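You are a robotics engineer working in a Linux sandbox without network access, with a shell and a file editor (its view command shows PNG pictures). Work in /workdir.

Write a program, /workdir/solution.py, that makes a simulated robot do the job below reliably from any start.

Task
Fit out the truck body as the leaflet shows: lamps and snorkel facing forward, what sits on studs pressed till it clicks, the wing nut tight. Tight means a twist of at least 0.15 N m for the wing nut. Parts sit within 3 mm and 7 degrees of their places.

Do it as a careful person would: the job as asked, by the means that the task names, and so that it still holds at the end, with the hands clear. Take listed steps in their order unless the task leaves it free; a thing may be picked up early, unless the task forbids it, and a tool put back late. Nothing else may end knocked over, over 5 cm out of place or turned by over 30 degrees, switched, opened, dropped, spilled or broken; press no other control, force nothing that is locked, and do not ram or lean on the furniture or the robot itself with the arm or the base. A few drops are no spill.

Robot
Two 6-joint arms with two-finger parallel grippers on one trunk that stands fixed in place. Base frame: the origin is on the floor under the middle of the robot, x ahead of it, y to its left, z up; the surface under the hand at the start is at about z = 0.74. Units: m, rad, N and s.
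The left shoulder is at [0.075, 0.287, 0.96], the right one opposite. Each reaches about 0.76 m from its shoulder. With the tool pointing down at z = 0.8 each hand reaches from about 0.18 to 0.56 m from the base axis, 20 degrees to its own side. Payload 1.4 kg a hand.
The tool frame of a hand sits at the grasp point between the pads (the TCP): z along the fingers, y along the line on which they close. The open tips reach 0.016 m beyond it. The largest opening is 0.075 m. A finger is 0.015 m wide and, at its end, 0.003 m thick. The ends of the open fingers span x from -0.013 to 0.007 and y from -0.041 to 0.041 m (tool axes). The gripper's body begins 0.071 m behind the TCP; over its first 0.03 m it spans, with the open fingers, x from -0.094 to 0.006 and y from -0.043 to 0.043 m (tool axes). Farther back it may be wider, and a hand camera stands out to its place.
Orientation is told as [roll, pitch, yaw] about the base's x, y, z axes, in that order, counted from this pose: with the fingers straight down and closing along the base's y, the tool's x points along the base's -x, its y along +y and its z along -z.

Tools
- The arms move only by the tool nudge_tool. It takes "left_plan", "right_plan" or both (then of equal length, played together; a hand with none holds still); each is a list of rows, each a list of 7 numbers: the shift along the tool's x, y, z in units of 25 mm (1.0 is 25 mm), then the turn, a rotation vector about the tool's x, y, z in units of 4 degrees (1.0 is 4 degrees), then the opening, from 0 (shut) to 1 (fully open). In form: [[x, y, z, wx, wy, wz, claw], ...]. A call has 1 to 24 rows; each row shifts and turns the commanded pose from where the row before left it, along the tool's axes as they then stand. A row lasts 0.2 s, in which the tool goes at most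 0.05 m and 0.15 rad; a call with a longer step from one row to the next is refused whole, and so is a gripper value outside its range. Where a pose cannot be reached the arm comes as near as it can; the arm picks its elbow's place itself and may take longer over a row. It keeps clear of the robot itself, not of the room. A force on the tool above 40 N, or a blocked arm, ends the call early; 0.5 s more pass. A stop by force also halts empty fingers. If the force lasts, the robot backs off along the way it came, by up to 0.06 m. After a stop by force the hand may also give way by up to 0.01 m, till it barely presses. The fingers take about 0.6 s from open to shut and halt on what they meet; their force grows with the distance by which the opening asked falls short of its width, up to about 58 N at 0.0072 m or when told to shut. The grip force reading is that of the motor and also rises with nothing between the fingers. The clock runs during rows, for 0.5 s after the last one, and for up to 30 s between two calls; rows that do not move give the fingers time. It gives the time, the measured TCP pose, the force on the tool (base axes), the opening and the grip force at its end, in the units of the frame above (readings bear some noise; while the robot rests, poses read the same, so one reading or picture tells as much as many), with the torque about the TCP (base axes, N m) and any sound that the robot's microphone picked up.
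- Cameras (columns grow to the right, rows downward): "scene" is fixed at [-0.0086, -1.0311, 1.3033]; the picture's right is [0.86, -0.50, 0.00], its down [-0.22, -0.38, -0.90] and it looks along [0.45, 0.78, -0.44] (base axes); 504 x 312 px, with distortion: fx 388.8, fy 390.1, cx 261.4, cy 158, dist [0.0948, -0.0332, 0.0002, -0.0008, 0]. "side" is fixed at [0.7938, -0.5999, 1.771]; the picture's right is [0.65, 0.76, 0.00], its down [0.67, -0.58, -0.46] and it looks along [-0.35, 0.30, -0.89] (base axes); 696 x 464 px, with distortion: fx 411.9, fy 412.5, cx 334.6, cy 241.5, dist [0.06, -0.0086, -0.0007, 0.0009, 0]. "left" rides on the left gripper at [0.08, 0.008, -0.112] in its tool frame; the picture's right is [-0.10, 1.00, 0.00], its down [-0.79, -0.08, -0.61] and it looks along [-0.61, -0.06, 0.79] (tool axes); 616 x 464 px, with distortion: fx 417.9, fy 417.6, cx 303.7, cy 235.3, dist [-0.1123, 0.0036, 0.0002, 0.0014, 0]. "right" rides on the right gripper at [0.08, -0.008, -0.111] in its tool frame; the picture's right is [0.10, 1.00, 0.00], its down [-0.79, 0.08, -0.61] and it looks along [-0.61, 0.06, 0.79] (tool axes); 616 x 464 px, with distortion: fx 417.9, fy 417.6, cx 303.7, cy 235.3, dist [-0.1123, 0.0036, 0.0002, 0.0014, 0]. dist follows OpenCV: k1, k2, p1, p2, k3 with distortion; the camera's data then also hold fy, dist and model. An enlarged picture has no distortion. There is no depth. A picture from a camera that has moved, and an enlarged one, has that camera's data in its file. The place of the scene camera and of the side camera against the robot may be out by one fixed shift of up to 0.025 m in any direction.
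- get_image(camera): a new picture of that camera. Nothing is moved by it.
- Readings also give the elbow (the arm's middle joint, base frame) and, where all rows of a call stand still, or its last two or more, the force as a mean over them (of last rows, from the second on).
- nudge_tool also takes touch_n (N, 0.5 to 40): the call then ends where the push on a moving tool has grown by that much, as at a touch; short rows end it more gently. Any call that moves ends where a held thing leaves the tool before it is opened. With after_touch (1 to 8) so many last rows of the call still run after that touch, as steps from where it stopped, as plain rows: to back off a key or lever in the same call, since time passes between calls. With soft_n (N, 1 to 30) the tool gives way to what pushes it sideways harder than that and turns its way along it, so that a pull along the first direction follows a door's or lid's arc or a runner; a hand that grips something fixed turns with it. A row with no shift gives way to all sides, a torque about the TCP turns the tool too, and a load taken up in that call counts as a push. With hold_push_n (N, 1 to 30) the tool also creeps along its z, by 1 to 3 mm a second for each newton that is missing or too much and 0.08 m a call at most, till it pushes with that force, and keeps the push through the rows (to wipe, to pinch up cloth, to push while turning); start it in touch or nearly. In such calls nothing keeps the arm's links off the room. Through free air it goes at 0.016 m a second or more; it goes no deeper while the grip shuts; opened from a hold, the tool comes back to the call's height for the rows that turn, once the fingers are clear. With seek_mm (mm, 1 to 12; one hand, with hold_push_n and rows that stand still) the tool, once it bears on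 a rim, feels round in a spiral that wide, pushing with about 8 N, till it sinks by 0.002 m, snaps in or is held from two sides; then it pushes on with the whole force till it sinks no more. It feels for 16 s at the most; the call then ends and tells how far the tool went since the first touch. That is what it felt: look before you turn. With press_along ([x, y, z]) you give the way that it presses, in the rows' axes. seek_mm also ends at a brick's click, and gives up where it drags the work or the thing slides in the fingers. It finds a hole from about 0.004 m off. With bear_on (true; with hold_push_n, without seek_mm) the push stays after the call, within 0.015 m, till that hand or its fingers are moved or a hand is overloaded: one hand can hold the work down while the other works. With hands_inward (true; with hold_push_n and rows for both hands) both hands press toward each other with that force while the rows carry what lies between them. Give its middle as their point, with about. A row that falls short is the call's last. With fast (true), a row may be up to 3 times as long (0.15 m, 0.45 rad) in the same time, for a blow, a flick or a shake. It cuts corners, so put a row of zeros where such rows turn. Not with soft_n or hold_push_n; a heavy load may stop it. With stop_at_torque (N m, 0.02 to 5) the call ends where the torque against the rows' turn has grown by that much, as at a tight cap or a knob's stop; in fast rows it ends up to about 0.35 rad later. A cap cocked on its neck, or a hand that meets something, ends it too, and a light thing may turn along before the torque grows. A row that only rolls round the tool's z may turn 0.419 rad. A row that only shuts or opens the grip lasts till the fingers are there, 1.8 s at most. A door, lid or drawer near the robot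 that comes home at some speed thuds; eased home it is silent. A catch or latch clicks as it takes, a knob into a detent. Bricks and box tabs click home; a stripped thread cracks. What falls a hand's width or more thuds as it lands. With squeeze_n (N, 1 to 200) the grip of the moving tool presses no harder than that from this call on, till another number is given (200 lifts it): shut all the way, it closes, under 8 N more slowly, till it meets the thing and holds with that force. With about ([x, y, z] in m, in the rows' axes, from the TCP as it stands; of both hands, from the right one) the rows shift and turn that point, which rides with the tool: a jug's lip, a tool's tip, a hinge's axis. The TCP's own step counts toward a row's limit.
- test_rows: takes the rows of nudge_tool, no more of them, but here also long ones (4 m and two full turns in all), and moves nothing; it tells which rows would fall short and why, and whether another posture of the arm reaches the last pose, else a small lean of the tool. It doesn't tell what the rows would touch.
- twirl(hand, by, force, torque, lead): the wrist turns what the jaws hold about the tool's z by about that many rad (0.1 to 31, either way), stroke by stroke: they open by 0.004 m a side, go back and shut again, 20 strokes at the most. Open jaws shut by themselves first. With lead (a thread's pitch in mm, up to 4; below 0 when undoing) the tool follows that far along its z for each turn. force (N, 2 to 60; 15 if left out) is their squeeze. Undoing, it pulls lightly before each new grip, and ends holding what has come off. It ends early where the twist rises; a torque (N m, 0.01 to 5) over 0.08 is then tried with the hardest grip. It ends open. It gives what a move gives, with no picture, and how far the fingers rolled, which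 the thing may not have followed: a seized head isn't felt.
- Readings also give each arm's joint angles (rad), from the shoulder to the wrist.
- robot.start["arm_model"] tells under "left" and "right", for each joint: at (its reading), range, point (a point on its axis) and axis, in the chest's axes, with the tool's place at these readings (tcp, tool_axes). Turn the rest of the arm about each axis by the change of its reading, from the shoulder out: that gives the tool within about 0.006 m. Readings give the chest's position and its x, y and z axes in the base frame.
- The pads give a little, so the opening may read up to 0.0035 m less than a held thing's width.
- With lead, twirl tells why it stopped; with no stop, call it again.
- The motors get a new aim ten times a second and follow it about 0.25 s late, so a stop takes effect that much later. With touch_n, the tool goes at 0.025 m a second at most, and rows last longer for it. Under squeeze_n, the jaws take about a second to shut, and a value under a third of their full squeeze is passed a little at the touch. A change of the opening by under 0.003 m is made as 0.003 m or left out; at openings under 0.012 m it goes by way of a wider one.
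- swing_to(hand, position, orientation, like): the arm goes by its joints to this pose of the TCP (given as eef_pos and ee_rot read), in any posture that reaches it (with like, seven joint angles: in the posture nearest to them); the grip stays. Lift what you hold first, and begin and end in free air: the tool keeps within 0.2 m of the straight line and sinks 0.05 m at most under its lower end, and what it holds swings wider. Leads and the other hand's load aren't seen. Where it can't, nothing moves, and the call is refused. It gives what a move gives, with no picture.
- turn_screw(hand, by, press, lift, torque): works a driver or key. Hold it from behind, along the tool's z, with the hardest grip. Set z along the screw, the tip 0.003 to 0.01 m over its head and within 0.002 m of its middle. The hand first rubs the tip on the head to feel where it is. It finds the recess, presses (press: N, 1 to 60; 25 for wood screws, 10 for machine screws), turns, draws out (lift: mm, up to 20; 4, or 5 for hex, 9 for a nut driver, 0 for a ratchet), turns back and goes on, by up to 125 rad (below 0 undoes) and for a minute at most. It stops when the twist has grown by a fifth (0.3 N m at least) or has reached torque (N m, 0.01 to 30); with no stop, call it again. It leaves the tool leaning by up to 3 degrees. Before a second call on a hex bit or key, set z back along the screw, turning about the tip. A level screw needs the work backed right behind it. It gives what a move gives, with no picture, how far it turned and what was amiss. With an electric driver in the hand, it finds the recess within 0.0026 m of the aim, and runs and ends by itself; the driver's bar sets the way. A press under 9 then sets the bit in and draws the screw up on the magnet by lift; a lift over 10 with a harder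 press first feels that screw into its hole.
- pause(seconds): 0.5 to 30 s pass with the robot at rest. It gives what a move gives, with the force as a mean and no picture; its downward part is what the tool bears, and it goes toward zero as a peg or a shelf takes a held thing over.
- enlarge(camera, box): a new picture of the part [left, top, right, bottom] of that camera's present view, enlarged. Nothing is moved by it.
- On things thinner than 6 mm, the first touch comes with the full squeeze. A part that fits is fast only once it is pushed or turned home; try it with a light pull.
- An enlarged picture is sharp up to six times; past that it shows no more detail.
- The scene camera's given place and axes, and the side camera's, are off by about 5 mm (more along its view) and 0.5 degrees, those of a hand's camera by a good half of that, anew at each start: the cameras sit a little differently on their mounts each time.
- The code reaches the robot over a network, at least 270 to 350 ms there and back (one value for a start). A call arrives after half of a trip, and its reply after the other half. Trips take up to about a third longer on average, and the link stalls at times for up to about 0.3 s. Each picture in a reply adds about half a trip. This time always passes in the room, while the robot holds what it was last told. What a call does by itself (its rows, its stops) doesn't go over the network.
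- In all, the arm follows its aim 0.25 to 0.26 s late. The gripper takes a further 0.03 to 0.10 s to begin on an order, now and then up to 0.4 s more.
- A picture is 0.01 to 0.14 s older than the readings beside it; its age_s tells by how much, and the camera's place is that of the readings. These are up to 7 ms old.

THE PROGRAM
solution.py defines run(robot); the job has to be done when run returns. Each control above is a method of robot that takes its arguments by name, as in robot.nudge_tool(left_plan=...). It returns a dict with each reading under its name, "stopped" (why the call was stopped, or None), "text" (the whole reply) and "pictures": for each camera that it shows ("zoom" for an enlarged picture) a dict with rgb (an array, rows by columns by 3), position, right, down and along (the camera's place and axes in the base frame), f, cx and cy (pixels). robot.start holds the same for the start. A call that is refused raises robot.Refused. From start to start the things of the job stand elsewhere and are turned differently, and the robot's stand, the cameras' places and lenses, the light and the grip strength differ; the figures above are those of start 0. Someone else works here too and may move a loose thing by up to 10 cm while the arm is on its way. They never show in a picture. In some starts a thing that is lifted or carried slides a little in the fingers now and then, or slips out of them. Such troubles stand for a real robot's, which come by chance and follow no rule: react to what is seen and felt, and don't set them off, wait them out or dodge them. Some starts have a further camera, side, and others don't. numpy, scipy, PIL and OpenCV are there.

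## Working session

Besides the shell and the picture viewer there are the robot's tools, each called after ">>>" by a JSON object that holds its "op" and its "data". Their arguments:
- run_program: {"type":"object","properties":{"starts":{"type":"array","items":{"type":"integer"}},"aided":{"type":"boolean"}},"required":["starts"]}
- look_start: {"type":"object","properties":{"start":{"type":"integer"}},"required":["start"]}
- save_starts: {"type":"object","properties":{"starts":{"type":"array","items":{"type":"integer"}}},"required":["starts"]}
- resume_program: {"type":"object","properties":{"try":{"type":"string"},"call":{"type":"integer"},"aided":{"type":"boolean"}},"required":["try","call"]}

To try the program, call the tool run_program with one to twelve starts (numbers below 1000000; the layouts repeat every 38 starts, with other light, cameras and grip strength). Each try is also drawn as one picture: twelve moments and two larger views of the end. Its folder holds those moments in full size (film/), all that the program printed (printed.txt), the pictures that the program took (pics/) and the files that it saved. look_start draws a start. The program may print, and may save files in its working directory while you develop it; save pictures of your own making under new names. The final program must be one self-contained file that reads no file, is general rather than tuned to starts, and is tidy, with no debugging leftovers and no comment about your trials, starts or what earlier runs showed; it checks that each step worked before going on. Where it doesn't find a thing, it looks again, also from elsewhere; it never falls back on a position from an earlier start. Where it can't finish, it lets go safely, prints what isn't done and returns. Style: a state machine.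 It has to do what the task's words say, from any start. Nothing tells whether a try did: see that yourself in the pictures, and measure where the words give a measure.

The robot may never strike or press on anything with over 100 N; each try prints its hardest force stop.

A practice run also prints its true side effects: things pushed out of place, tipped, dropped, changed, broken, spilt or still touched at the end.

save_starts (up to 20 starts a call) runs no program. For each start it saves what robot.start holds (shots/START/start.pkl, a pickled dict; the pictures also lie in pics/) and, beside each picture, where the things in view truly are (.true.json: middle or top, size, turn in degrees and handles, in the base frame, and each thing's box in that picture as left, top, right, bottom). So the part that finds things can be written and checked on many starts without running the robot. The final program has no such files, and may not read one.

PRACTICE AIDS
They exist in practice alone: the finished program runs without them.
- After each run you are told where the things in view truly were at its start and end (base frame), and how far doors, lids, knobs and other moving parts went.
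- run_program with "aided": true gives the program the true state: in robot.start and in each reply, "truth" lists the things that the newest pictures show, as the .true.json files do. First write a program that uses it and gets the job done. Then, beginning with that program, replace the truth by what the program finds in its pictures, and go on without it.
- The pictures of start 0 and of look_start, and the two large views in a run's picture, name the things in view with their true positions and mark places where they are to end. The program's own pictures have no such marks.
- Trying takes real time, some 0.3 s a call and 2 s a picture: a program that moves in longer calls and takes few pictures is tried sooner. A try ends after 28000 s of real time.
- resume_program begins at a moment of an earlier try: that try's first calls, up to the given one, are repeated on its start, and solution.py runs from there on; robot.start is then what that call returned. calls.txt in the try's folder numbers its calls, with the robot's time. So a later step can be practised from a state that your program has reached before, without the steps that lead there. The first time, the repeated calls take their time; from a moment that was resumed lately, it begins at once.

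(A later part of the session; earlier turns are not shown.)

```bash
cd /workdir; cat src/j_hands.py src/k_job.py
```

```text
# ---------------------------------------------------------------- taking, leaving and fitting things

TOUCH = 3.0   # N, with which a thing is set down or slid about
PRESS = 24.0  # N, with which it is pressed home
TOW = 7.5     # N, with which the truck slides
LONGEST_TOW = np.array([0.025, 0.025, 0, 0, 0, 0.12])  # how much further the hand may aim when the truck lags
LONGEST_LEAD = 0.097  # an arm that trails its command by more counts as blocked


class Handler:
    def __init__(self, surveyor):
        self.surveyor, self.driver, self.world, self.random = surveyor, surveyor.driver, surveyor.world, surveyor.random

    def go(self, arm, *tools):
        """Travels to the first of some tool poses that is within reach."""
        postures, margins = arm.posture(np.array(tools))
        good = np.flatnonzero((margins > 0.03) | (margins == margins.max()) & (margins > 0))
        if not len(good):
            raise Trouble(f'the {arm.hand} arm cannot reach there')
        self.driver.travel(arm, postures[good[0]])

    def watch(self, arm, things, around=None, radius=0.0):
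        return self.surveyor.look(self.world.cameras[arm.hand], things, around, radius)

    def sees(self, arm, thing, leeway=None):
        """Whether the hand's camera shows a thing where it should be, or within some leeway (mm, degrees). None if it is hidden."""
        things = [thing] + ([thing.parent] if isinstance(thing.parent, Thing) else [])
        seen = self.watch(arm, things, thing.middle, max(1.5 * thing.solid.radius, 0.03)).get(thing)
        if seen is False and leeway is not None:
            self.world.doubt(thing, spread_about(thing.pose, thing.middle, *leeway))
            seen = self.watch(arm, things, thing.middle, 1.5 * thing.solid.radius + 0.02).get(thing)
        return seen

    def confirm(self, arm, thing, leeway=((3, 3, 0.5), (1, 1, 8))):
        if self.sees(arm, thing, leeway) is False:
            raise Astray(thing)

    def opening_for(self, thing, grasp):
        """As wide as the neighbours allow."""
        widers = np.array([6, 9, 13, 18, 24]) * MM
        rooms = clearance(placed(thing.pose, np.array([grasp.sweep(wider) for wider in widers])), self.world.obstacles(), TABLE_Z - MM, 0.01)
        return np.clip(grasp.width + widers[(rooms + 0.05 * widers).argmax()], 0.013, OPEN)

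    def take(self, arm, thing, grasp):
        """Shuts the fingers on a thing."""
        def goal(back):
            return thing.pose @ grasp.tool @ shift(-back * Z)
        log('TAKE', thing.name, arm.hand, grasp.pinch.point, grasp.pinch.axis, 'lean', lean(goal(0)) / DEG, 'q', arm.posture(goal(0))[0])  # dev
        self.driver.grip(arm, self.opening_for(thing, grasp))
        self.go(arm, goal(BACK_OFF))
        self.watch(arm, self.world.things)
        self.confirm(arm, thing)
        for back, within in ((0.017, 1.5 * MM), (0, 0.8 * MM)):
            self.driver.glide(arm, goal(back))
            self.confirm(arm, thing)
            self.driver.settle(arm, goal(back), yardstick(arm.pose, [carry(arm.pose, 0.012 * Z)], tilt=0.02), within, 5)
        self.driver.grip(arm, 0)
        log('  shut', arm.width / MM, 'of', grasp.width / MM, self.driver.reply[arm.hand + '_finger_force'], step_of(inv(goal(0)) @ arm.pose) * UNITS)  # dev
        if not (arm.width > 1.5 * MM if grasp.rough else -min(4.5 * MM, 0.7 * grasp.width) < arm.width - grasp.width < 3 * MM):
            self.world.doubt(thing, lying_spread(thing.solid, thing.pose, 5, 10))
            raise Trouble(f'the fingers missed the {thing.name}')
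        arm.hold = arm.width

    def lift(self, arm, thing, grasp, height):
        """Lifts what the fingers have shut on, and sees how it lies in them."""
        self.world.hand_over(thing, arm)
        arm.held = thing
        if grasp.rough:
            return self.driver.glide(arm, shift(height * Z) @ arm.pose, free=False)
        about = adjoint(inv(thing.local) @ shift(carry(thing.local, np.multiply(grasp.pinch.point, MM))))
        self.world.doubt(thing, about @ spread_of((0.5, 3, 0.5), (3, 2, 3)) @ about.T)
        self.world.fuse(arm, thing, inv(grasp.tool), inv(about @ spread_of((100, 0.4, 100), (4, 90, 4)) @ about.T))
        self.driver.glide(arm, shift(height * Z) @ arm.pose, free=False)
        self.check_hold(arm)
        log('  in hand', step_of(thing.local @ grasp.tool) * UNITS, np.sqrt(np.diag(self.world.spread_between(arm, thing))) * UNITS)  # dev

    def check_hold(self, arm):
        if arm.emptied or self.sees(arm, arm.held, (3, 8)) is False:
            raise Trouble(f'the {arm.held.name} is not in the fingers as it should be')

    def release(self, arm, parent):
        thing, arm.held = arm.held, None
        self.world.hand_over(thing, parent)
        self.world.doubt(thing, spread_of(1.2, 1.5))
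        self.back_off(arm)

    def back_off(self, arm):
        self.driver.grip(arm, max(arm.width + 8 * MM, 0.013))
        self.driver.glide(arm, arm.pose @ shift(-BACK_OFF * Z), free=False)

    def tow(self, arm, truck, goal):
        """Slides the truck to a pose by the wall that the fingers have shut on."""
        hold, lead = inv(truck.pose) @ arm.pose, np.zeros(6)
        way = unit(goal[:3, 3] - truck.pose[:3, 3])
        for place in list(slide(truck.pose, goal, 0.015)) + [goal] * 2:
            q, before = arm.posture(displaced(place, lead) @ hold)[0], arm.pose
            aim = q + arm.leads(q, np.sign(q - arm.q)) + self.driver.offsets(arm, TOW * way, truck.pose[:3, 3])
            self.driver.bear(arm, np.linspace(arm.aim, aim, 6)[1:])
            turn = heading_of(arm.pose @ inv(before))
            truck.local = shift((arm.pose - before)[:3, 3] * (1, 1, 0) + before[:3, 3]) @ pose(rot_z(turn)) @ shift(-before[:3, 3]) @ truck.local
            self.world.doubt(truck, spread_about(truck.pose, arm.pose[:3, 3], (2, 2, 0.2), (0.2, 0.2, 1.5)))
            if arm.emptied or self.watch(arm, [truck]).get(truck) is False:
                raise Astray(truck)
            miss = np.r_[(place - truck.pose)[:2, 3], 0, 0, 0, heading_of(place @ inv(truck.pose))]
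            lead = (lead + 0.5 * miss).clip(-LONGEST_TOW, LONGEST_TOW)
            log('  tow', miss * UNITS, lead * UNITS, arm.force, truly(truck))  # dev
        self.ease(arm)
        self.back_off(arm)
        self.world.lay(truck)
        self.confirm(arm, truck)

    def bearings(self, arm, point):
        """How a point on the hand moves for a turn of the shoulder that lowers it, of the trunk, and of the wrist as it slides on."""
        points, axes, _ = chain(arm.hand, arm.q)
        ways = np.cross(axes, point - points)
        wrist = np.sign(ways[3, 2])
        return ways[1], ways[0], wrist * (ways[3] - ways[1] * ways[3, 2] / ways[1, 2]), wrist

    def land(self, arm, point, drop, force=TOUCH):
        """Lowers a point on the hand by the shoulder till it bears on something."""
        shoulder = np.eye(6)[1]
        start = arm.q + arm.leads(arm.q, shoulder)
        touch = start - shoulder * max(drop, 0) / self.bearings(arm, point)[0][2]
        push = self.driver.offsets(arm, -force * Z, point)
        self.driver.bear(arm, [start, touch] + [touch + share * push for share in (0.25, 0.5, 0.75, 1, 1)])

    def ease(self, arm):
        """Takes all force off what the hand touches."""
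        self.driver.play(arm, np.linspace(arm.aim, arm.q + arm.leads(arm.q, 0), 3)[1:])

    def put_down(self, arm, place, rough):
        thing = arm.held

        def goal(height):
            return shift(height * Z) @ place @ inv(thing.local)
        log('PUT', thing.name, place[:3, 3], 'lean', lean(goal(0)) / DEG)  # dev
        self.go(arm, goal(0.04), goal(0.02))
        self.watch(arm, [one for one in self.world.things if one is not thing])
        if not rough:
            self.sees(arm, thing, (4, 12))
        if arm.emptied:
            raise Trouble(f'the {thing.name} has slipped out of the fingers')
        self.driver.glide(arm, goal(0.005))
        self.driver.settle(arm, goal(0.005), yardstick(arm.pose, [thing.middle], 0.3 * np.eye(3), 0.05), 1.2 * MM, 3)
        low, floor = (carry(at, thing.solid.corners)[:, 2].min() for at in (thing.pose, place))
        self.land(arm, carry(arm.pose, 0.01 * Z), low - floor, 2)
        log('  landed', (carry(thing.pose, thing.solid.corners)[:, 2].min() - TABLE_Z) / MM, step_of(inv(place) @ thing.pose) * UNITS)  # dev
        self.ease(arm)
        self.release(arm, None)
        self.world.lay(thing, floor)
        self.confirm(arm, thing, ((6, 6, 0.3), (1, 1, 20)))

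    def retreat(self, arm):
        """Gets a hand out into free air. What has slipped from it is lost."""
        if arm.held is not None and arm.emptied:
            self.world.lose(arm.held)
            arm.held = None
        if self.driver.room(arm, arm.q[None], self.driver.bulk(arm), self.world.obstacles(arm), False)[0] < 0.01:
            self.ease(arm)
            if arm.held is None and arm.opening == 0:
                self.driver.grip(arm, max(arm.width + 8 * MM, 0.013))
            ways = [shift(0.025 * Z) @ arm.pose, arm.pose @ shift(-0.03 * Z)]
            self.driver.glide(arm, ways[arm.held is None], free=False)

    # -------- on the truck

    def pegs(self, thing):
        return carry(thing.pose, MM * np.array([(x, y, 0) for x, y in thing.kind.pegs]))

    def study(self, arm):
        """Looks closely at the held thing and at what is on the truck."""
        thing, truck = arm.held, self.world.named('truck')[0]
        things = [one for one in self.world.things if one is thing or one.rides_on(truck)]
        middle = carry(thing.pose, thing.solid.middle * (1, 1, 0.3))
        if self.watch(arm, things, middle, max(1.4 * thing.solid.radius, 0.05)).get(thing) is False:
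            self.check_hold(arm)

    def approach(self, arm, base, seat):
        thing = arm.held
        tool = base.pose @ shift(thing.kind.entry * MM * Z) @ seat @ inv(thing.local)
        self.go(arm, *[shift(height * Z) @ tool for height in (0.04, 0.03, 0.02, 0.012)])
        self.world.doubt(thing, spread_of(0.3, 0.5))
        seen = self.watch(arm, self.world.things)
        if seen.get(self.world.named('truck')[0]) is False:
            raise Astray(self.world.named('truck')[0])
        self.check_hold(arm)

    def hover(self, arm, base, seat, short, above=3.5 * MM):
        """Brings the held thing to where the shoulder alone will lower it onto its studs, or some way short of them."""
        thing = arm.held
        for attempt in range(4):
            down, _, onward, _ = self.bearings(arm, self.pegs(thing).mean(0))
            way = down / down[2]
            goal = shift(above * way - short * unit(onward)) @ base.pose @ shift(thing.kind.entry * MM * Z) @ seat @ inv(thing.local)
            rows = yardstick(arm.pose, self.pegs(thing), np.eye(3) - np.outer(way, Z) + 0.2 * np.outer(Z, Z), 0.025)
            miss = norm(rows @ step_of(inv(arm.pose) @ goal))
            log('  hover', miss / MM, step_of(inv(base.pose @ seat) @ thing.pose) * UNITS, np.sqrt(np.diag(self.world.spread_between(base, thing))) * UNITS)  # dev
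            if attempt and miss < (0.6 + 0.3 * attempt) * MM:
                return
            if gap(arm.pose, goal)[0] > 6 * MM and attempt < 2:
                self.driver.glide(arm, goal)
            else:
                self.driver.settle(arm, goal, rows, 0.6 * MM, 5)
            self.study(arm)

    def feel(self, arm, centre, reach):
        """Sweeps the held thing from side to side on top of its studs, creeping on. True once it has dropped onto them or is held by them."""
        point = first = self.pegs(arm.held).mean(0)
        drag, urge, swing, caught = 0.35 * TOUCH, 0.014, reach + 1.5 * MM, 0
        for side in SIDES * 6:
            _, sideways, onward, wrist = self.bearings(arm, point)
            across, q = side * unit(sideways), arm.q.copy()
            q[0] += side * ((centre - point) @ across + swing) / norm(sideways)
            q[3] += wrist * urge
            lead = self.driver.offsets(arm, drag * across, point).clip((-1, -1, -1, -1, -0.015, -0.01), (1, 1, 1, 1, 0.015, 0.01))
            aim = q + arm.leads(q, np.array([side, 1, 0, 0, 0, 0])) + lead + self.driver.offsets(arm, -TOUCH * Z, point)
            self.driver.bear(arm, [arm.aim + share * (aim - arm.aim) for share in (0.6, 0.75, 0.9, 1)])
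            before, point = point, self.pegs(arm.held).mean(0)
            log('   feel', (point - centre) @ unit(sideways) / MM, (point - centre) @ unit(onward) / MM, 'drag', drag, 'urge', urge / MM, 'sunk', (first - point)[2] / MM)  # dev
            caught = (caught + 1) * (drag > 0.65 * TOUCH and (point - before) @ across < 5 * MM)
            if first[2] - point[2] > 2.8 * MM or caught == 3:
                return True
            if (point - centre) @ unit(onward) > reach or abs((point - centre) @ across) > swing + 4 * MM:
                break
            drag = np.clip(drag + 0.1 * (swing - (point - centre) @ across) / MM, 0, 0.8 * TOUCH)
            urge = np.clip(urge + 0.8 * (0.8 * MM - (point - before) @ unit(onward)) / norm(onward), -0.02, 0.06)
        return False

    def press(self, arm, point):
        """Pushes straight down on a point, harder and harder till there is a click, and eases off again."""
        rest, each = arm.q + arm.leads(arm.q, np.eye(6)[1]), self.driver.offsets(arm, -Z, point)
        forces = np.linspace(0, 1.35 * PRESS, 60)
        leads = norm(forward(arm.hand, rest + forces[:, None] * each)[:, :3, 3] - arm.read[:3, 3], axis=1)
        most, clicks = np.interp(LONGEST_LEAD, leads, forces), self.driver.clicks
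        for forces in ((0.25, 0.5, 0.7, 0.85, 1, 1), (1.1, 1.2, 1.35, 1.35)):
            going = self.driver.play(arm, [rest + min(share * PRESS, most) * each for share in forces])
            log('  press', min(forces[-1] * PRESS, most), 'F', arm.force, 'clicks', self.driver.clicks - clicks)  # dev
            if self.driver.clicks > clicks or not going or most <= PRESS:
                break
        self.driver.play(arm, np.linspace(arm.aim, rest, 5)[1:])
        self.ease(arm)
        return self.driver.clicks > clicks

    def sink(self, arm, base, seat):
        """Lowers a thing that has found its holder or post to the bottom."""
        thing = arm.held
        for _ in range(4):
            height = (inv(base.pose @ seat) @ thing.pose)[2, 3]
            log('  sink', height / MM)  # dev
            if height < 2 * MM:
                return True
            if height > 6 * MM:
                self.driver.glide(arm, shift(-(height - 3 * MM) * Z) @ arm.pose, pace=0.006, free=False)
            self.land(arm, self.pegs(thing).mean(0), min(height, 4 * MM))
        return False

    def enter(self, arm, base, seat, attempt):
        """Sets the held thing on its studs, or in its holder, once. False if it stayed on top."""
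        thing, entry = arm.held, arm.held.kind.entry * MM

        def height():
            return (inv(base.pose @ seat) @ thing.pose)[2, 3]
        self.hover(arm, base, seat, (0, 1, 2, 0, 3, -1)[attempt % 6] * MM)
        self.land(arm, self.pegs(thing).mean(0), height() - entry)
        log('  landed', step_of(inv(base.pose @ seat) @ thing.pose) * UNITS, 'F', arm.force)  # dev
        return height() < entry - 3.2 * MM or self.feel(arm, (base.pose @ seat)[:3, 3], (2.5 + 0.3 * attempt) * MM) or height() < entry - 2.4 * MM

    def withdraw(self, arm, base, seat):
        rise = (arm.held.kind.entry + 7) * MM - (inv(base.pose @ seat) @ arm.held.pose)[2, 3]
        self.ease(arm)
        self.driver.glide(arm, shift(max(rise, 5 * MM) * Z) @ arm.pose, free=False)
        self.world.doubt(arm.held, spread_of(0.3, 0.7))
        self.study(arm)

    def poke(self, arm, thing, tool):
        """Presses a thing that sits on its studs home with the shut fingertips. True if it clicks."""
        def goal(height):
            return shift(height * Z) @ thing.pose @ tool
        log('POKE', thing.name, arm.hand, 'lean', lean(goal(0)) / DEG)  # dev
        self.driver.grip(arm, 0)
        self.go(arm, goal(0.03), goal(0.02))
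        self.watch(arm, self.world.things)
        self.driver.glide(arm, goal(0.005))
        self.sees(arm, thing)
        tip = carry(arm.pose, 0.016 * Z)
        self.driver.settle(arm, goal(0.004), yardstick(arm.pose, [tip], np.diag((1, 1, 0.2))), 1.0 * MM, 5)
        self.land(arm, carry(arm.pose, 0.016 * Z), (arm.pose - goal(0))[2, 3] + MM)
        clicked = self.press(arm, carry(arm.pose, 0.016 * Z))
        self.world.doubt(thing, spread_of(1, 1))
        self.driver.glide(arm, shift(0.025 * Z) @ arm.pose, free=False)
        return clicked


# ---------------------------------------------------------------- the job, as a state machine: each state returns the next

class Job:
    def __init__(self, robot, world):
        self.world, self.driver = world, Driver(robot, world)
        self.surveyor, self.planner = Surveyor(self.driver), Planner(world)
        self.hands = Handler(self.surveyor)
        self.fitted, self.failures = {}, collections.Counter()
        self.step = self.move = self.aim = self.berth = None
        self.clicked, self.chores = False, []

    def run(self, state):
        while state is not None:
            try:
                state = state()
            except Trouble as trouble:
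                log('TROUBLE', state.__name__, trouble)  # dev
                self.failures[self.step] += 1
                if self.aim is not None and not isinstance(trouble, Astray):
                    self.planner.shunned.append((self.move.arm, self.aim @ self.move.grasp.tool))
                self.aim = None
                if isinstance(trouble, Astray):
                    self.world.lose(trouble.thing)
                state = self.recover if self.failures[self.step] < 8 else None

    @property
    def truck(self):
        if not self.world.named('truck'):
            raise Trouble('the truck was not found')
        return self.world.named('truck')[0]

    def survey(self):
        self.surveyor.survey()
        return self.choose

    def choose(self):
        keep(self)  # dev
        left = [step for step in JOB if step not in self.fitted and self.failures[step] < 3]
        if not left:
            return self.tidy
        self.step = 'berth'
        if self.berth is None:
            self.berth, self.chores = self.planner.berth(self.truck)
            log('BERTH', self.truck.pose[:2, 3], self.berth[:2, 3], [thing.name for thing in self.chores])  # dev
        if (self.chores or apart(self.truck.pose, self.berth, 0.02, 6 * DEG)) and self.failures[self.step] < 5:
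            return self.clear
        self.step, self.planner.reserved = left[0], []
        things = [thing for thing in self.world.named(self.step.name) if thing not in self.fitted.values()]
        if not things:
            raise Trouble(f'no {self.step.name} was found')
        self.move = self.planner.bring(things, seats_of(self.step), self.world.named(self.step.base)[0])
        return self.fetch

    def clear(self):
        """Takes the next thing out of the truck's way, or else goes on to tow it."""
        self.planner.reserved = self.planner.lane(self.truck, self.berth)
        while self.chores:
            with contextlib.suppress(Trouble):
                self.move = self.planner.aside(self.chores.pop(0), self.berth)
                return self.fetch
        return self.tow if apart(self.truck.pose, self.berth, 0.02, 6 * DEG) else self.choose

    def tow(self):
        self.move = move = self.planner.tow(self.truck, self.berth)
        self.aim, self.berth = move.thing.pose, None
        self.hands.take(move.arm, move.thing, move.grasp)
        self.hands.tow(move.arm, move.thing, move.place)
        return self.choose

    def tidy(self):
        """Brings the truck, and then the pallet, back to where they stood."""
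        self.step, self.berth = 'tidy', shift(-0.015 * X) @ self.truck.home
        if apart(self.truck.pose, self.truck.home, 0.038, 20 * DEG):
            self.chores = self.planner.in_lane(self.truck, self.berth)
            return self.clear
        self.planner.reserved = []
        for pallet in self.world.named('pallet'):
            if all(apart(pallet.pose, home, 0.035, 20 * DEG) for home in pallet.home @ pallet.kind.twins):
                self.move = self.planner.bring([pallet], shift(-0.01 * X) @ pallet.home @ pallet.kind.twins)
                return self.fetch
        return None

    def fetch(self):
        move = self.move
        rise = 0.02 + (move.thing.parent is not None) * move.thing.kind.entry * MM
        self.world.relabel(move.thing, move.twin)
        self.aim = move.thing.pose
        self.hands.take(move.arm, move.thing, move.grasp)
        move.origin = move.thing.pose if move.thing.parent is None else None
        self.hands.lift(move.arm, move.thing, move.grasp, rise)
        return self.put_down if move.base is None else self.fit

    def put_down(self):
        self.aim = self.move.place
        self.hands.put_down(self.move.arm, self.move.place, self.move.grasp.rough)
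        return self.choose

    def fit(self):
        arm, thing, base, seat = self.move.arm, self.move.thing, self.move.base, self.move.place
        log('FIT', thing.name, arm.hand, 'lean', lean(base.pose @ seat @ inv(thing.local)) / DEG, 'q', arm.posture(base.pose @ seat @ inv(thing.local))[0])  # dev
        self.aim, self.clicked, presses = base.pose @ seat, False, 0
        self.hands.approach(arm, base, seat)
        for attempt in range(8):
            if self.hands.enter(arm, base, seat, attempt):
                if thing.name == 'rack':
                    break
                if thing.kind.crown is None:
                    if self.hands.sink(arm, base, seat):
                        break
                else:
                    self.clicked, presses = self.hands.press(arm, self.hands.pegs(thing).mean(0)), presses + 1
                    if self.clicked or presses == 3:
                        break
            self.hands.withdraw(arm, base, seat)
        else:
            raise Trouble(f'the {thing.name} did not go into its place')
        log('ENTERED', thing.name, attempt)  # dev
        self.hands.ease(arm)
        self.hands.release(arm, base)
        return self.check

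    def check(self):
        arm, thing, base, seat = self.move.arm, self.move.thing, self.move.base, self.move.place
        seen = self.hands.sees(arm, thing, (2, 4))
        log('LEFT', thing.name, seen, self.clicked, step_of(inv(seat) @ thing.local) * UNITS, truly(thing))  # dev
        self.aim = None
        for _ in range(3):
            if thing.kind.crown is None or self.clicked:
                break
            presser, tool = self.planner.poke(thing)
            self.clicked = self.hands.poke(presser, thing, tool)
            self.planner.shunned.append((presser, thing.pose @ tool))
            seen = self.hands.sees(presser, thing, (2, 4))
            log('LEFT', thing.name, seen, self.clicked, step_of(inv(seat) @ thing.local) * UNITS, truly(thing))  # dev
        if thing.kind.crown is not None and not self.clicked:
            raise Trouble(f'the {thing.name} did not click')
        self.world.fuse(base, thing, seat, inv(spread_of(0.6, 0.5)))
        self.fitted[self.step] = thing
        return self.choose

    def recover(self):
        for arm in self.world.arms.values():
            self.hands.retreat(arm)
            if arm.held is not None:
                self.hands.put_down(arm, self.planner.way_out(self.move), self.move.grasp.rough)
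        self.berth = None
        return self.search

    def search(self):
        if self.surveyor.missing():
            self.surveyor.search()
        return self.choose


def run(robot):
    job = Job(robot, World(robot.start))
    job.run(job.survey)
```

```bash
cd /workdir; cat src/d_arm.py src/f_world.py
```

```text
# ---------------------------------------------------------------- the arms (all functions take stacks of postures or poses)

HANDS = ('left', 'right')
SHOULDERS = {'left': np.array([0.06, 0.3, 0.96]), 'right': np.array([0.06, -0.3, 0.96])}
OFFSET, UPPER_ARM, FOREARM, BEND, WRIST = 0.02, 0.264, 0.25224, 0.2402, 0.074
TOOL = np.array([0.0442, 0, 0.166])
DOWN = np.diag([-1.0, 1, -1])
LOWEST = np.array([-1.9, -1.536, 0.5, -1.536, 0.035, -2.059])
HIGHEST = np.array([1.9, 2.059, 3.054, 1.536, 3.107, 2.059])
STIFFNESS = np.array([80.0, 80, 80, 10, 10, 10])
OPEN = 0.075


def turns(axis, angles):
    matrices = np.zeros(np.shape(angles) + (3, 3))
    a, b = (axis + 1) % 3, (axis + 2) % 3
    matrices[..., axis, axis] = 1
    matrices[..., a, a] = matrices[..., b, b] = np.cos(angles)
    matrices[..., b, a], matrices[..., a, b] = np.sin(angles), -np.sin(angles)
    return matrices


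def poses(rotations, positions):
    matrices = np.zeros(np.broadcast_shapes(np.shape(rotations)[:-2], np.shape(positions)[:-1]) + (4, 4))
    matrices[..., :3, :3], matrices[..., :3, 3], matrices[..., 3, 3] = rotations, positions, 1
    return matrices


def chain(hand, q):
    """A point on each joint's axis, the axes, and the tool's pose."""
    base = turns(2, q[..., 0])
    links = [base @ turns(1, angle) for angle in (q[..., 1], q[..., 1] + q[..., 2] - BEND, q[..., 1:4].sum(-1))]
    points = [SHOULDERS[hand] + OFFSET * base[..., 0]]
    for link, length in zip(links, (UPPER_ARM, FOREARM, WRIST)):
        points.append(points[-1] + length * link[..., 2])
    tool = links[2] @ turns(0, q[..., 4] - np.pi / 2) @ turns(2, q[..., 5])
    points = [points[0] - OFFSET * base[..., 0]] + points + points[-1:]
    axes = [base[..., 2], base[..., 1], base[..., 1], base[..., 1], links[2][..., 0], tool[..., 2]]
    return np.stack(points, -2), np.stack(axes, -2), poses(tool, points[-1] + tool @ TOOL)


def forward(hand, q):
    return chain(hand, np.asarray(q, float))[2]


def jacobian(hand, q):
    """The tool's step in its own axes for a turn of each joint."""
    points, axes, tool = chain(hand, q)
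    return np.hstack([np.cross(axes, tool[:3, 3] - points) @ tool[:3, :3], axes @ tool[:3, :3]]).T


def backward(hand, tool):
    """The posture for a tool pose, and how far its joints are from their limits (below 0: out of reach)."""
    wrist = tool[..., :3, 3] - tool[..., :3, :3] @ TOOL - SHOULDERS[hand]
    swivel = np.arctan2(wrist[..., 1], wrist[..., 0])
    local = turns(2, -swivel) @ tool[..., :3, :3]
    sway = np.arccos(local[..., 1, 2].clip(-1, 1))
    pitch = (np.arctan2(local[..., 0, 2], local[..., 2, 2]) + 1) % (2 * np.pi) - 1
    roll = np.arctan2(local[..., 1, 0], local[..., 1, 1])
    out = np.hypot(wrist[..., 0], wrist[..., 1]) - OFFSET - WRIST * np.sin(pitch)
    up = wrist[..., 2] - WRIST * np.cos(pitch)
    cosine = (out ** 2 + up ** 2 - UPPER_ARM ** 2 - FOREARM ** 2) / (2 * UPPER_ARM * FOREARM)
    elbow = np.arccos(cosine.clip(-1, 1))
    lean = np.arctan2(out, up) - np.arctan2(FOREARM * np.sin(elbow), UPPER_ARM + FOREARM * np.cos(elbow))
    q = np.stack([swivel, lean, elbow + BEND, pitch - lean - elbow - BEND, sway, roll], -1)
    return q, slack(q)


def slack(q):
    return np.minimum(q - LOWEST, HIGHEST - q).min(-1)


def read_pose(reply, hand):
    return pose(Rotation.from_euler('xyz', reply[hand + '_ee_rot']).as_matrix() @ DOWN, reply[hand + '_eef_pos'])


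def read_posture(reply, hand):
    """The joints' coarse readings (the left arm counts three the other way round), refined by the pose that is read."""
    q = np.delete(reply[hand + '_joint angles'], 2)
    q = q if hand == 'right' else q * (-1, 1, 1, 1, -1, -1) + (0, 0, 0, 0, np.pi, 0)
    weights = np.repeat((7, 1), 3)
    slopes, miss = weights[:, None] * jacobian(hand, q), weights * step_of(inv(forward(hand, q)) @ read_pose(reply, hand))
    return q + np.linalg.solve(slopes.T @ slopes + np.eye(6), slopes.T @ miss)


# ---------------------------------------------------------------- keeping clear

def finger_balls():
    """Points all over the finger on the tool's +y side."""
    ribs = np.array([(16, -6.2, 2.9, 2.4), (-8, -25, 6.6, 5.2), (-32, -41, 16, 9), (-52, -64, 24, 14), (-62, -94, 26, 16)]).T
    heights = np.array([16, 12, 8, 3, -2, -8, -16, -24, -32, -42, -52, -62, -74])
    backs, thick, thin = (np.interp(-heights, -ribs[0], row) for row in ribs[1:])
    return MM * np.array([(5.8 + share * (back - 5.8), outer * (a + share * (b - a)), z, 0)
                          for z, back, a, b in zip(heights, backs, thick, thin) for share in (0, 0.5, 1) for outer in (0, 1)])


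FINGER_BALLS = finger_balls()
PALM_BALLS = MM * np.array([(x, y, -82, 13) for x in (-83, -64, -44, -24, -5) for y in (-36, -12, 12, 36)] +
                           [(-44, 0, z, 32) for z in (-110, -135, -165)] + [(-85, y, -108, 22) for y in (-14, 14)] +
                           [(87, 0, -121, 24), (58, 0, -131, 14), (34, 0, -128, 14), (10, 0, -120, 16)])


def hand_balls(opening):
    fingers = FINGER_BALLS + (0, opening / 2, 0, 0)
    return np.vstack([fingers, fingers * (1, -1, 1, 1), PALM_BALLS])


def link_balls(hand, q):
    """Balls along the arm from the middle of the upper arm to the wrist."""
    points, axes, _ = chain(hand, q)
    spots = [points[..., k, :] + share * (points[..., k + 1, :] - points[..., k, :])
             for k, shares in ((1, (0.6, 0.8, 1)), (2, (0.2, 0.4, 0.6, 0.8, 1)), (3, (0.5, 1))) for share in shares]
    spots = np.stack(spots + [points[..., 4, :] - 0.035 * axes[..., 4, :]], -2)
    return np.concatenate([spots, np.full(spots.shape[:-1] + (1,), 0.042)], -1)


def placed(tools, balls):
    """Sets of balls that ride on poses."""
    spots = balls[..., :3] @ np.swapaxes(tools[..., :3, :3], -1, -2) + tools[..., None, :3, 3]
    return np.concatenate([spots, np.broadcast_to(balls[..., 3:], spots.shape[:-1] + (1,))], -1)


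class Solid(Shape):
    """A shape with a table of distances from its surface, and with points that stand for that surface."""

    def __init__(self, pieces):
        super().__init__(pieces)
        self.step = step = np.clip(self.radius / 100, 0.7 * MM, 2 * MM if len(pieces) > 9 else 6 * MM)
        self.origin = self.corners.min(0) - 5 * step
        size = np.ceil((self.corners.max(0) - self.origin) / step).astype(int) + 6
        near = np.full(size, np.inf, np.float32)
        for hull in self.hulls:
            low, high = (((end - self.origin) / step).astype(int) for end in (hull.corners.min(0), hull.corners.max(0)))
            cell = tuple(slice(a - 3, b + 5) for a, b in zip(low, high))
            x, y, z = (self.origin[k] + step * index.astype(np.float32) for k, index in enumerate(np.ogrid[cell]))
            near[cell] = np.minimum(near[cell], functools.reduce(np.maximum, (a * x + b * y + d + c * z for a, b, c, d in hull.planes)))
        far = step * ndimage.distance_transform_edt(near > step / 2)
        self.field = np.where(far > 2 * step, far, np.minimum(near, far + step / 2)).astype(np.float32)
        cloud = np.vstack([self.corners, self.origin + step * np.argwhere(np.abs(near) < step / 2)[::7]])
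        cloud = cloud[self.distance(cloud) > -step]
        chosen, spread = [], norm(cloud - self.middle, axis=1)
        for _ in range(int(np.clip(self.radius / MM * 1.5, 50, 300))):
            chosen.append(cloud[spread.argmax()])
            spread = np.minimum(spread, norm(cloud - chosen[-1], axis=1))
        self.balls = np.c_[chosen, np.zeros(len(chosen))]

    def distance(self, points):
        index = (points - self.origin) / self.step
        inside = index.clip(0, np.array(self.field.shape) - 1)
        beyond = self.step * norm(index - inside, axis=1)
        value = ndimage.map_coordinates(self.field, inside.T, order=1)
        return np.where(beyond > 0, np.hypot(value, beyond), value)


def clearance(balls, obstacles, floor=TABLE_Z, enough=0.04):
    """For each set of balls, its least distance from the table and from a list of (solid, pose)."""
    least = np.minimum(balls[..., 2] - balls[..., 3] - floor, enough)
    spots, radii, least = balls[..., :3].reshape(-1, 3), balls[..., 3].ravel(), least.ravel()
    for solid, place in obstacles:
        corners = carry(place, solid.corners)
        reach = enough + radii.max(initial=0)
        low, high = corners.min(0) - reach, corners.max(0) + reach
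        near = np.flatnonzero((spots[:, 2] < high[2]) & (spots[:, 1] > low[1]) & (spots[:, 1] < high[1]))
        near = near[(spots[near, 0] > low[0]) & (spots[near, 0] < high[0])]
        if len(near):
            least[near] = np.minimum(least[near], solid.distance(carry(inv(place), spots[near])) - radii[near])
    return least.reshape(balls.shape[:-1]).min(-1)


# ---------------------------------------------------------------- what is where: one Kalman filter over arms, cameras and things

PALM = Shape(palm())
FINGERS = [Shape([(corners * (1, side, 1), paint, edges) for corners, paint, edges in finger()]) for side in SIDES]


def spread_of(position, angle):
    """A covariance from standard deviations in mm and degrees."""
    return np.diag(np.r_[np.broadcast_to(position, 3) * MM, np.broadcast_to(angle, 3) * DEG] ** 2)


def spread_about(place, point, position, angle):
    """The same for turns about a point and along the world's axes, told in the axes of a pose."""
    change = adjoint(inv(place) @ shift(point))
    return change @ spread_of(position, angle) @ change.T


def resting(solid, rotation, spot, height=TABLE_Z):
    """The pose in which a solid lies on a level top with its middle over a spot."""
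    bottom = (rotation[..., 2, :] @ solid.corners.T).min(-1, keepdims=True)
    return poses(rotation, np.concatenate([spot[..., :2] - (rotation @ solid.middle)[..., :2], height - bottom], -1))


def settled(kind, place, height=TABLE_Z):
    """The nearest pose in which a thing can lie."""
    options = [(rest, place @ twin) for rest in kind.lies for twin in kind.twins]
    rest, turned = max(options, key=lambda option: option[0][2] @ option[1][2, :3])
    turn = turned[:3, :3] @ rest.T
    rotation = rot_z(np.arctan2(turn[1, 0] - turn[0, 1], turn[0, 0] + turn[1, 1])) @ rest @ turned[:3, :3].T @ place[:3, :3]
    return resting(kind.solid, rotation, carry(place, kind.solid.middle), height)


def lying_spread(solid, place, position, yaw, tilt=0.3):
    return spread_about(place, carry(place, solid.middle), (position, position, 0.2), (tilt, tilt, yaw))


class Frame:
    """An uncertain pose that rides on a parent: an arm, another frame, or the world (None)."""

    def __init__(self, world, parent, local, spread):
        self.parent, self.local, self.slots = parent, local, world.claim(self, spread)

    def correct(self, step):
        self.local = self.local @ pose_of(step)

    @property
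    def pose(self):
        return self.local if self.parent is None else self.parent.pose @ self.local

    def slopes(self, size):
        slopes = np.zeros((6, size)) if self.parent is None else adjoint(inv(self.local)) @ self.parent.slopes(size)
        slopes[:, self.slots] += np.eye(6)
        return slopes


class Thing(Frame):
    def __init__(self, world, name, local, spread):
        super().__init__(world, None, local, spread)
        self.name, self.kind, self.solid = name, KINDS[name], KINDS[name].solid
        self.home = local
        world.things.append(self)

    @property
    def middle(self):
        return carry(self.pose, self.solid.middle)

    def rides_on(self, frame):
        return self is frame or self.parent is frame or (isinstance(self.parent, Thing) and self.parent.rides_on(frame))


class Camera(Frame):
    def __init__(self, world, name, picture, arm):
        self.name, self.gain, self.lens = name, None, {key: picture[key] for key in ('f', 'cx', 'cy')}
        self.size = np.array(np.shape(picture['rgb'])[1::-1])
        self.given = camera_pose(picture) if arm is None else inv(arm.read) @ camera_pose(picture)
        super().__init__(world, arm, self.given, spread_of(16, 0.6) if arm is None else spread_of(2.5, 0.3))

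    def view(self, picture):
        view = View(picture, self.gain)
        view.camera, self.gain = self, view.gain
        view.offset = inv(self.given if self.parent is None else self.parent.read @ self.given) @ camera_pose(picture)
        return view

    def pixels(self, points):
        return points[..., :2] / np.maximum(points[..., 2:], 1e-3) * self.lens['f'] + (self.lens['cx'], self.lens['cy'])


class Arm:
    """An arm's readings, and how its tool truly lies off them: by joint offsets, play, a tilt, a shift and a wandering rest."""
    DOUBTS = np.r_[0.012, 0.012, 0.02, 0.03, 0.03, 0.03, [0.0015] * 6, [0.004] * 3, [0.018] * 3, [0.0013] * 3, [0.004] * 3]

    def __init__(self, world, hand, reply):
        self.hand, self.errors, self.slots = hand, np.zeros(len(self.DOUBTS)), world.claim(self, np.diag(self.DOUBTS ** 2))
        self.q, self.play = read_posture(reply, hand), np.zeros(6)
        self.aim, self.learnt, self.opening, self.adrift = self.q, np.zeros((2, 6)), OPEN, True
        self.held, self.hold = None, 0.0
        self.note(reply)

    def note(self, reply):
        """Takes in the readings and tells how far the joints went."""
        self.read, self.width = read_pose(reply, self.hand), reply[self.hand + '_width']
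        self.force = np.array(reply.get(self.hand + '_mean force', reply[self.hand + '_ft_force']))
        self.moment = np.array(reply[self.hand + '_moment'])
        before, self.q = self.q, read_posture(reply, self.hand)
        self.play = (self.play + (self.q - before) / 0.002).clip(-1, 1)
        return norm(self.q - before)

    @property
    def emptied(self):
        return self.width < 0.3 * self.hold

    def leads(self, q, ways):
        """How far each joint's aim must lead to move it one way (1, -1) against its friction, or to leave it at ease (0)."""
        reach = UPPER_ARM * np.sin(q[1]) + FOREARM * np.sin(q[1] + q[2] - BEND)
        friction = np.array([0.006, max(0.074 * reach - 0.006, 0.006), 0.013, 0.017, 0.017, 0.012])
        return ways * friction + ((1 + ways) * self.learnt[0] + (1 - ways) * self.learnt[1]) / 2

    def learn(self, wanted, ways):
        self.learnt += 0.35 * np.array([ways > 0, ways < 0]) * (wanted - self.q).clip(-0.015, 0.015)
        self.learnt = 0.97 * self.learnt.clip(-0.04, 0.04)

    def correct(self, step):
        self.errors = self.errors + step

    def effects(self, q):
        """The tool's pose as read, and the shift and turn (world axes) that each error gives it."""
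        points, axes, tool = chain(self.hand, q)
        joints = np.concatenate([np.cross(axes, tool[..., None, :3, 3] - points), axes], -1)
        plain = np.broadcast_to(np.eye(6), joints.shape)
        return tool, np.concatenate([joints, joints * self.play[:, None], plain, plain], -2)

    def tool(self, q):
        tool, effects = self.effects(q)
        return displaced(tool, self.errors @ effects)

    def posture(self, tool):
        """The readings at which the tool truly has this pose, and their distance from the joints' limits."""
        q, margin = backward(self.hand, tool)
        for _ in range(3):
            q, margin = backward(self.hand, displaced(tool, -self.errors @ self.effects(q)[1]))
        return q, margin

    @property
    def pose(self):
        return self.tool(self.q)

    def slopes(self, size):
        slopes = np.zeros((6, size))
        slopes[:, self.slots] = adjoint(pose(self.pose[:3, :3].T)) @ self.effects(self.q)[1].T
        return slopes

    def balls(self):
        return np.vstack([placed(self.pose, hand_balls(self.width)), link_balls(self.hand, self.q)])


def displaced(tools, steps):
    spins = Rotation.from_rotvec(steps[..., 3:].reshape(-1, 3)).as_matrix().reshape(steps.shape[:-1] + (3, 3))
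    return poses(spins @ tools[..., :3, :3], tools[..., :3, 3] + steps[..., :3])


class World:
    def __init__(self, start):
        self.spread, self.owners, self.things, self.lost = np.zeros((0, 0)), [], [], []
        self.arms = {hand: Arm(self, hand, start) for hand in HANDS}
        self.cameras = {name: Camera(self, name, picture, self.arms.get(name)) for name, picture in start['pictures'].items()}
        self.grid, self.under_hands = None, [arm.read[:3, 3] for arm in self.arms.values()]

    def claim(self, owner, spread):
        first = len(self.spread)
        self.spread = block_diag(self.spread, spread)
        self.owners.append(owner)
        return slice(first, len(self.spread))

    def note(self, reply):
        for arm in self.arms.values():
            kept, rest = np.exp(-arm.note(reply) / 0.6), slice(arm.slots.stop - 6, arm.slots.stop)
            arm.errors[-6:] *= kept
            self.spread[rest] *= kept
            self.spread[:, rest] *= kept
            self.spread[rest, rest] += (1 - kept ** 2) * np.diag(arm.DOUBTS[-6:] ** 2)

    def doubt(self, frame, spread):
        self.spread[frame.slots, frame.slots] += spread

    def put(self, frame, parent, local, spread):
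        """Forgets what was known of a frame and places it anew."""
        frame.parent, frame.local = parent, local
        self.spread[frame.slots], self.spread[:, frame.slots] = 0, 0
        self.doubt(frame, spread)

    def relabel(self, thing, twin):
        """Turns a thing's axes to others in which it is the same."""
        change, thing.local = adjoint(inv(twin)), thing.local @ twin
        self.spread[thing.slots] = change @ self.spread[thing.slots]
        self.spread[:, thing.slots] = self.spread[:, thing.slots] @ change.T

    def lay(self, thing, height=TABLE_Z):
        """Takes a thing to have come to rest."""
        place = settled(thing.kind, thing.pose, height)
        self.put(thing, None, place, lying_spread(thing.solid, place, 2.5, 3, thing.kind.wobble))

    def lose(self, thing):
        """Leaves a thing, and what rides on it, out of account till it is found again."""
        self.hand_over(thing, None)
        self.lost += [one for one in self.things if one.rides_on(thing)]
        self.things = [one for one in self.things if one not in self.lost]

    def admit(self, name, place, spread):
        """A thing that has been found, for the first time or again."""
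        known = [thing for thing in self.lost if thing.name == name and thing.parent is None]
        if not known:
            return Thing(self, name, place, spread)
        self.put(known[0], None, place, spread)
        self.things += [one for one in self.lost if one.rides_on(known[0])]
        self.lost = [one for one in self.lost if one not in self.things]
        return known[0]

    def between(self, base, frame):
        """The pose of a frame in another, and its slopes with all that is uncertain."""
        size = len(self.spread)
        if base is None:
            return frame.pose, frame.slopes(size)
        place = inv(base.pose) @ frame.pose
        return place, frame.slopes(size) - adjoint(inv(place)) @ base.slopes(size)

    def spread_between(self, base, frame):
        slopes = self.between(base, frame)[1]
        return slopes @ self.spread @ slopes.T

    def hand_over(self, frame, parent):
        """Lets a frame ride on another parent from now on."""
        frame.local, slopes = self.between(parent, frame)
        frame.parent = parent
        self.spread[frame.slots] = slopes @ self.spread
        self.spread[:, frame.slots] = self.spread @ slopes.T

    def fuse(self, base, frame, measured, information, pull=np.zeros(6)):
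        """Takes in a measurement of a frame's pose in another."""
        total = np.zeros(len(self.spread))
        for _ in range(3):
            place, slopes = self.between(base, frame)
            shared = self.spread @ slopes.T
            gain = shared @ inv(np.eye(6) + information @ slopes @ shared)
            step = gain @ (information @ (slopes @ total - step_of(inv(measured) @ place)) + pull) - total
            total += step
            for owner in self.owners:
                owner.correct(step[owner.slots])
        self.spread -= gain @ information @ shared.T
        self.spread = (self.spread + self.spread.T) / 2

    def obstacles(self, *left_out):
        things = self.things + [thing for thing in self.lost if thing.name == 'truck' or thing.parent is not None]
        solids = [(thing.solid, thing.pose) for thing in things if not any(thing.rides_on(frame) for frame in left_out)]
        return solids + [STAND]

    def named(self, name):
        return [thing for thing in self.things if thing.name == name]

    # -------- pictures

    def scene(self, eye):
        """The things, then each hand's palm and two fingers, then the robot's stand, as a camera at this pose has them."""
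        scene = [(thing.solid, thing.pose) for thing in self.things]
        for arm in self.arms.values():
            tool = arm.pose
            scene += [(PALM, tool)] + [(shape, tool @ shift(side * Y * arm.width / 2)) for shape, side in zip(FINGERS, SIDES)]
        return [(shape, inv(eye) @ place) for shape, place in scene] + [(KINDS['stand'].solid, inv(eye))]

    def expose(self, view):
        """Evens out the camera's exposure by the paints that the view should show."""
        eye = view.camera.pose @ view.offset
        pixels = view.size * (np.indices((24, 24)).reshape(2, -1).T + 0.5) / 24
        rays = view.rays(pixels)
        _, which, _, paint, _ = cast(self.scene(eye), rays)
        spots = on_plane(inv(eye) @ shift(TABLE_Z * Z), rays)[:, :2]
        known = np.where(which < 0, (np.abs(spots - (0.5, -0.1)) < (0.25, 0.55)).all(1), which < len(self.things))
        weights = known / PAINT_SPREADS[paint, 0] ** 2 * np.where(PAINT_TONES[paint, 0] > 5, 1, 0.2)
        if known.sum() > 40:
            ratios = (np.exp(PAINT_TONES[paint, 0]) - 42) / (view.colours(pixels).sum(1) + 3)
            order = ratios.argsort()
            view.brighten(np.clip(ratios[order[np.searchsorted(weights[order].cumsum(), 0.4 * weights.sum())]], 0.5, 1.5))
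            view.factor = ratios[order[np.searchsorted(weights[order].cumsum(), 0.4 * weights.sum())]]  # dev

    def accept(self, view, frame, match, floor, offset=np.eye(4)):
        """Fuses a match in a view, allowing for the faults of the model."""
        soften, change = inv(np.eye(6) + match.information @ floor), adjoint(inv(offset))
        self.fuse(view.camera, frame, view.offset @ match.place @ inv(offset),
                  change.T @ soften @ match.information @ change, change.T @ soften @ match.pull)

    def see_grid(self, view):
        eye, floor = view.camera.pose @ view.offset, spread_of(0.2, 0.03)
        if self.grid is None:
            match = GridMatch(view, inv(eye) @ shift((0.45, 0, TABLE_Z)), spread_of((300, 300, 15), (4, 4, 30)), self.scene(eye))
            if match.quality < 0.5 or match.length < 100:
                return False
            found = eye @ match.place
            self.grid = Frame(self, None, pose(rot_z(vector_of(found[:3, :3])[2]), (*found[:2, 3], TABLE_Z)), spread_of((100, 100, 0), (0, 0, 20)))
        else:
            spread = self.spread_between(view.camera, self.grid) + spread_of(0.5, 0.1)
            match = GridMatch(view, inv(eye) @ self.grid.pose, spread, self.scene(eye))
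            log('   grid', view.camera.name, match.quality, match.length, getattr(match, 'surprise', 0))  # dev
            if match.quality < 0.5 or match.length < 80 or match.surprise > 35:
                return False
            if max(spread[0, 0], spread[1, 1]) > (0.2 * PITCH) ** 2:  # one line may be taken for the next
                floor = spread_of((500, 500, 0.2), 0.03)
        self.accept(view, self.grid, match, floor)
        return True

    def see_fingers(self, view):
        """Sets a hand's camera right against the fingers that it shows."""
        arm = view.camera.parent
        for k, side in enumerate(SIDES):
            scene, offset = self.scene(view.camera.pose @ view.offset), shift(side * Y * arm.width / 2)
            index, change = len(self.things) + 3 * HANDS.index(arm.hand) + 1 + k, adjoint(inv(offset))
            spread = change @ self.spread_between(view.camera, arm) @ change.T + spread_of(0.3, 0.2)
            match = Match(view, scene, index, spread, search(view, scene, index, spread)[0])
            log('   finger', arm.hand, match.quality, match.length, match.surprise)  # dev
            if match.quality > 0.4 and match.surprise < 30:
                self.accept(view, arm, match, spread_of(0.4, 0.3), offset)

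    def see(self, view, thing, least=0.45):
        """Looks for a thing where it should be: True if it is there, False if not, None if it is out of sight."""
        scene, index = self.scene(view.camera.pose @ view.offset), self.things.index(thing)
        outline = Outline(view, scene, index, 150)
        if len(outline) < 12:
            return None
        middle = outline.points.mean(0)
        flaw = 0.25 * MM / norm(outline.points.std(0))  # by this share the part of it that is in view may differ from its model
        sight = np.r_[middle - inv(scene[index][1])[:3, 3], 0, 0, 0]
        floor = spread_about(np.eye(4), middle, 0.15, np.hypot(0.05, flaw / DEG)) + flaw ** 2 * np.outer(sight, sight)
        spread = self.spread_between(view.camera, thing) + floor
        slopes = outline.slopes(view, scene[index][1])[1]
        wide = np.einsum('ni,ij,nj->n', slopes, spread, slopes).mean() > 2.5 ** 2
        guesses = [None] + ([search(view, scene, index, spread)[0]] if wide else [])
        match = max((Match(view, scene, index, spread, guess) for guess in guesses), key=lambda match: match.quality - 0.005 * match.surprise)
        log('   see', view.camera.name, thing.name, 'wide' * int(wide), match.quality, match.length / MM, match.surprise, step_of(inv(scene[index][1]) @ match.place) * UNITS)  # dev
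        if match.length < min(1.2 * thing.solid.radius, 0.1):
            return None
        if match.quality < least or match.surprise > 30:
            return False
        self.accept(view, thing, match, floor)
        return True
```

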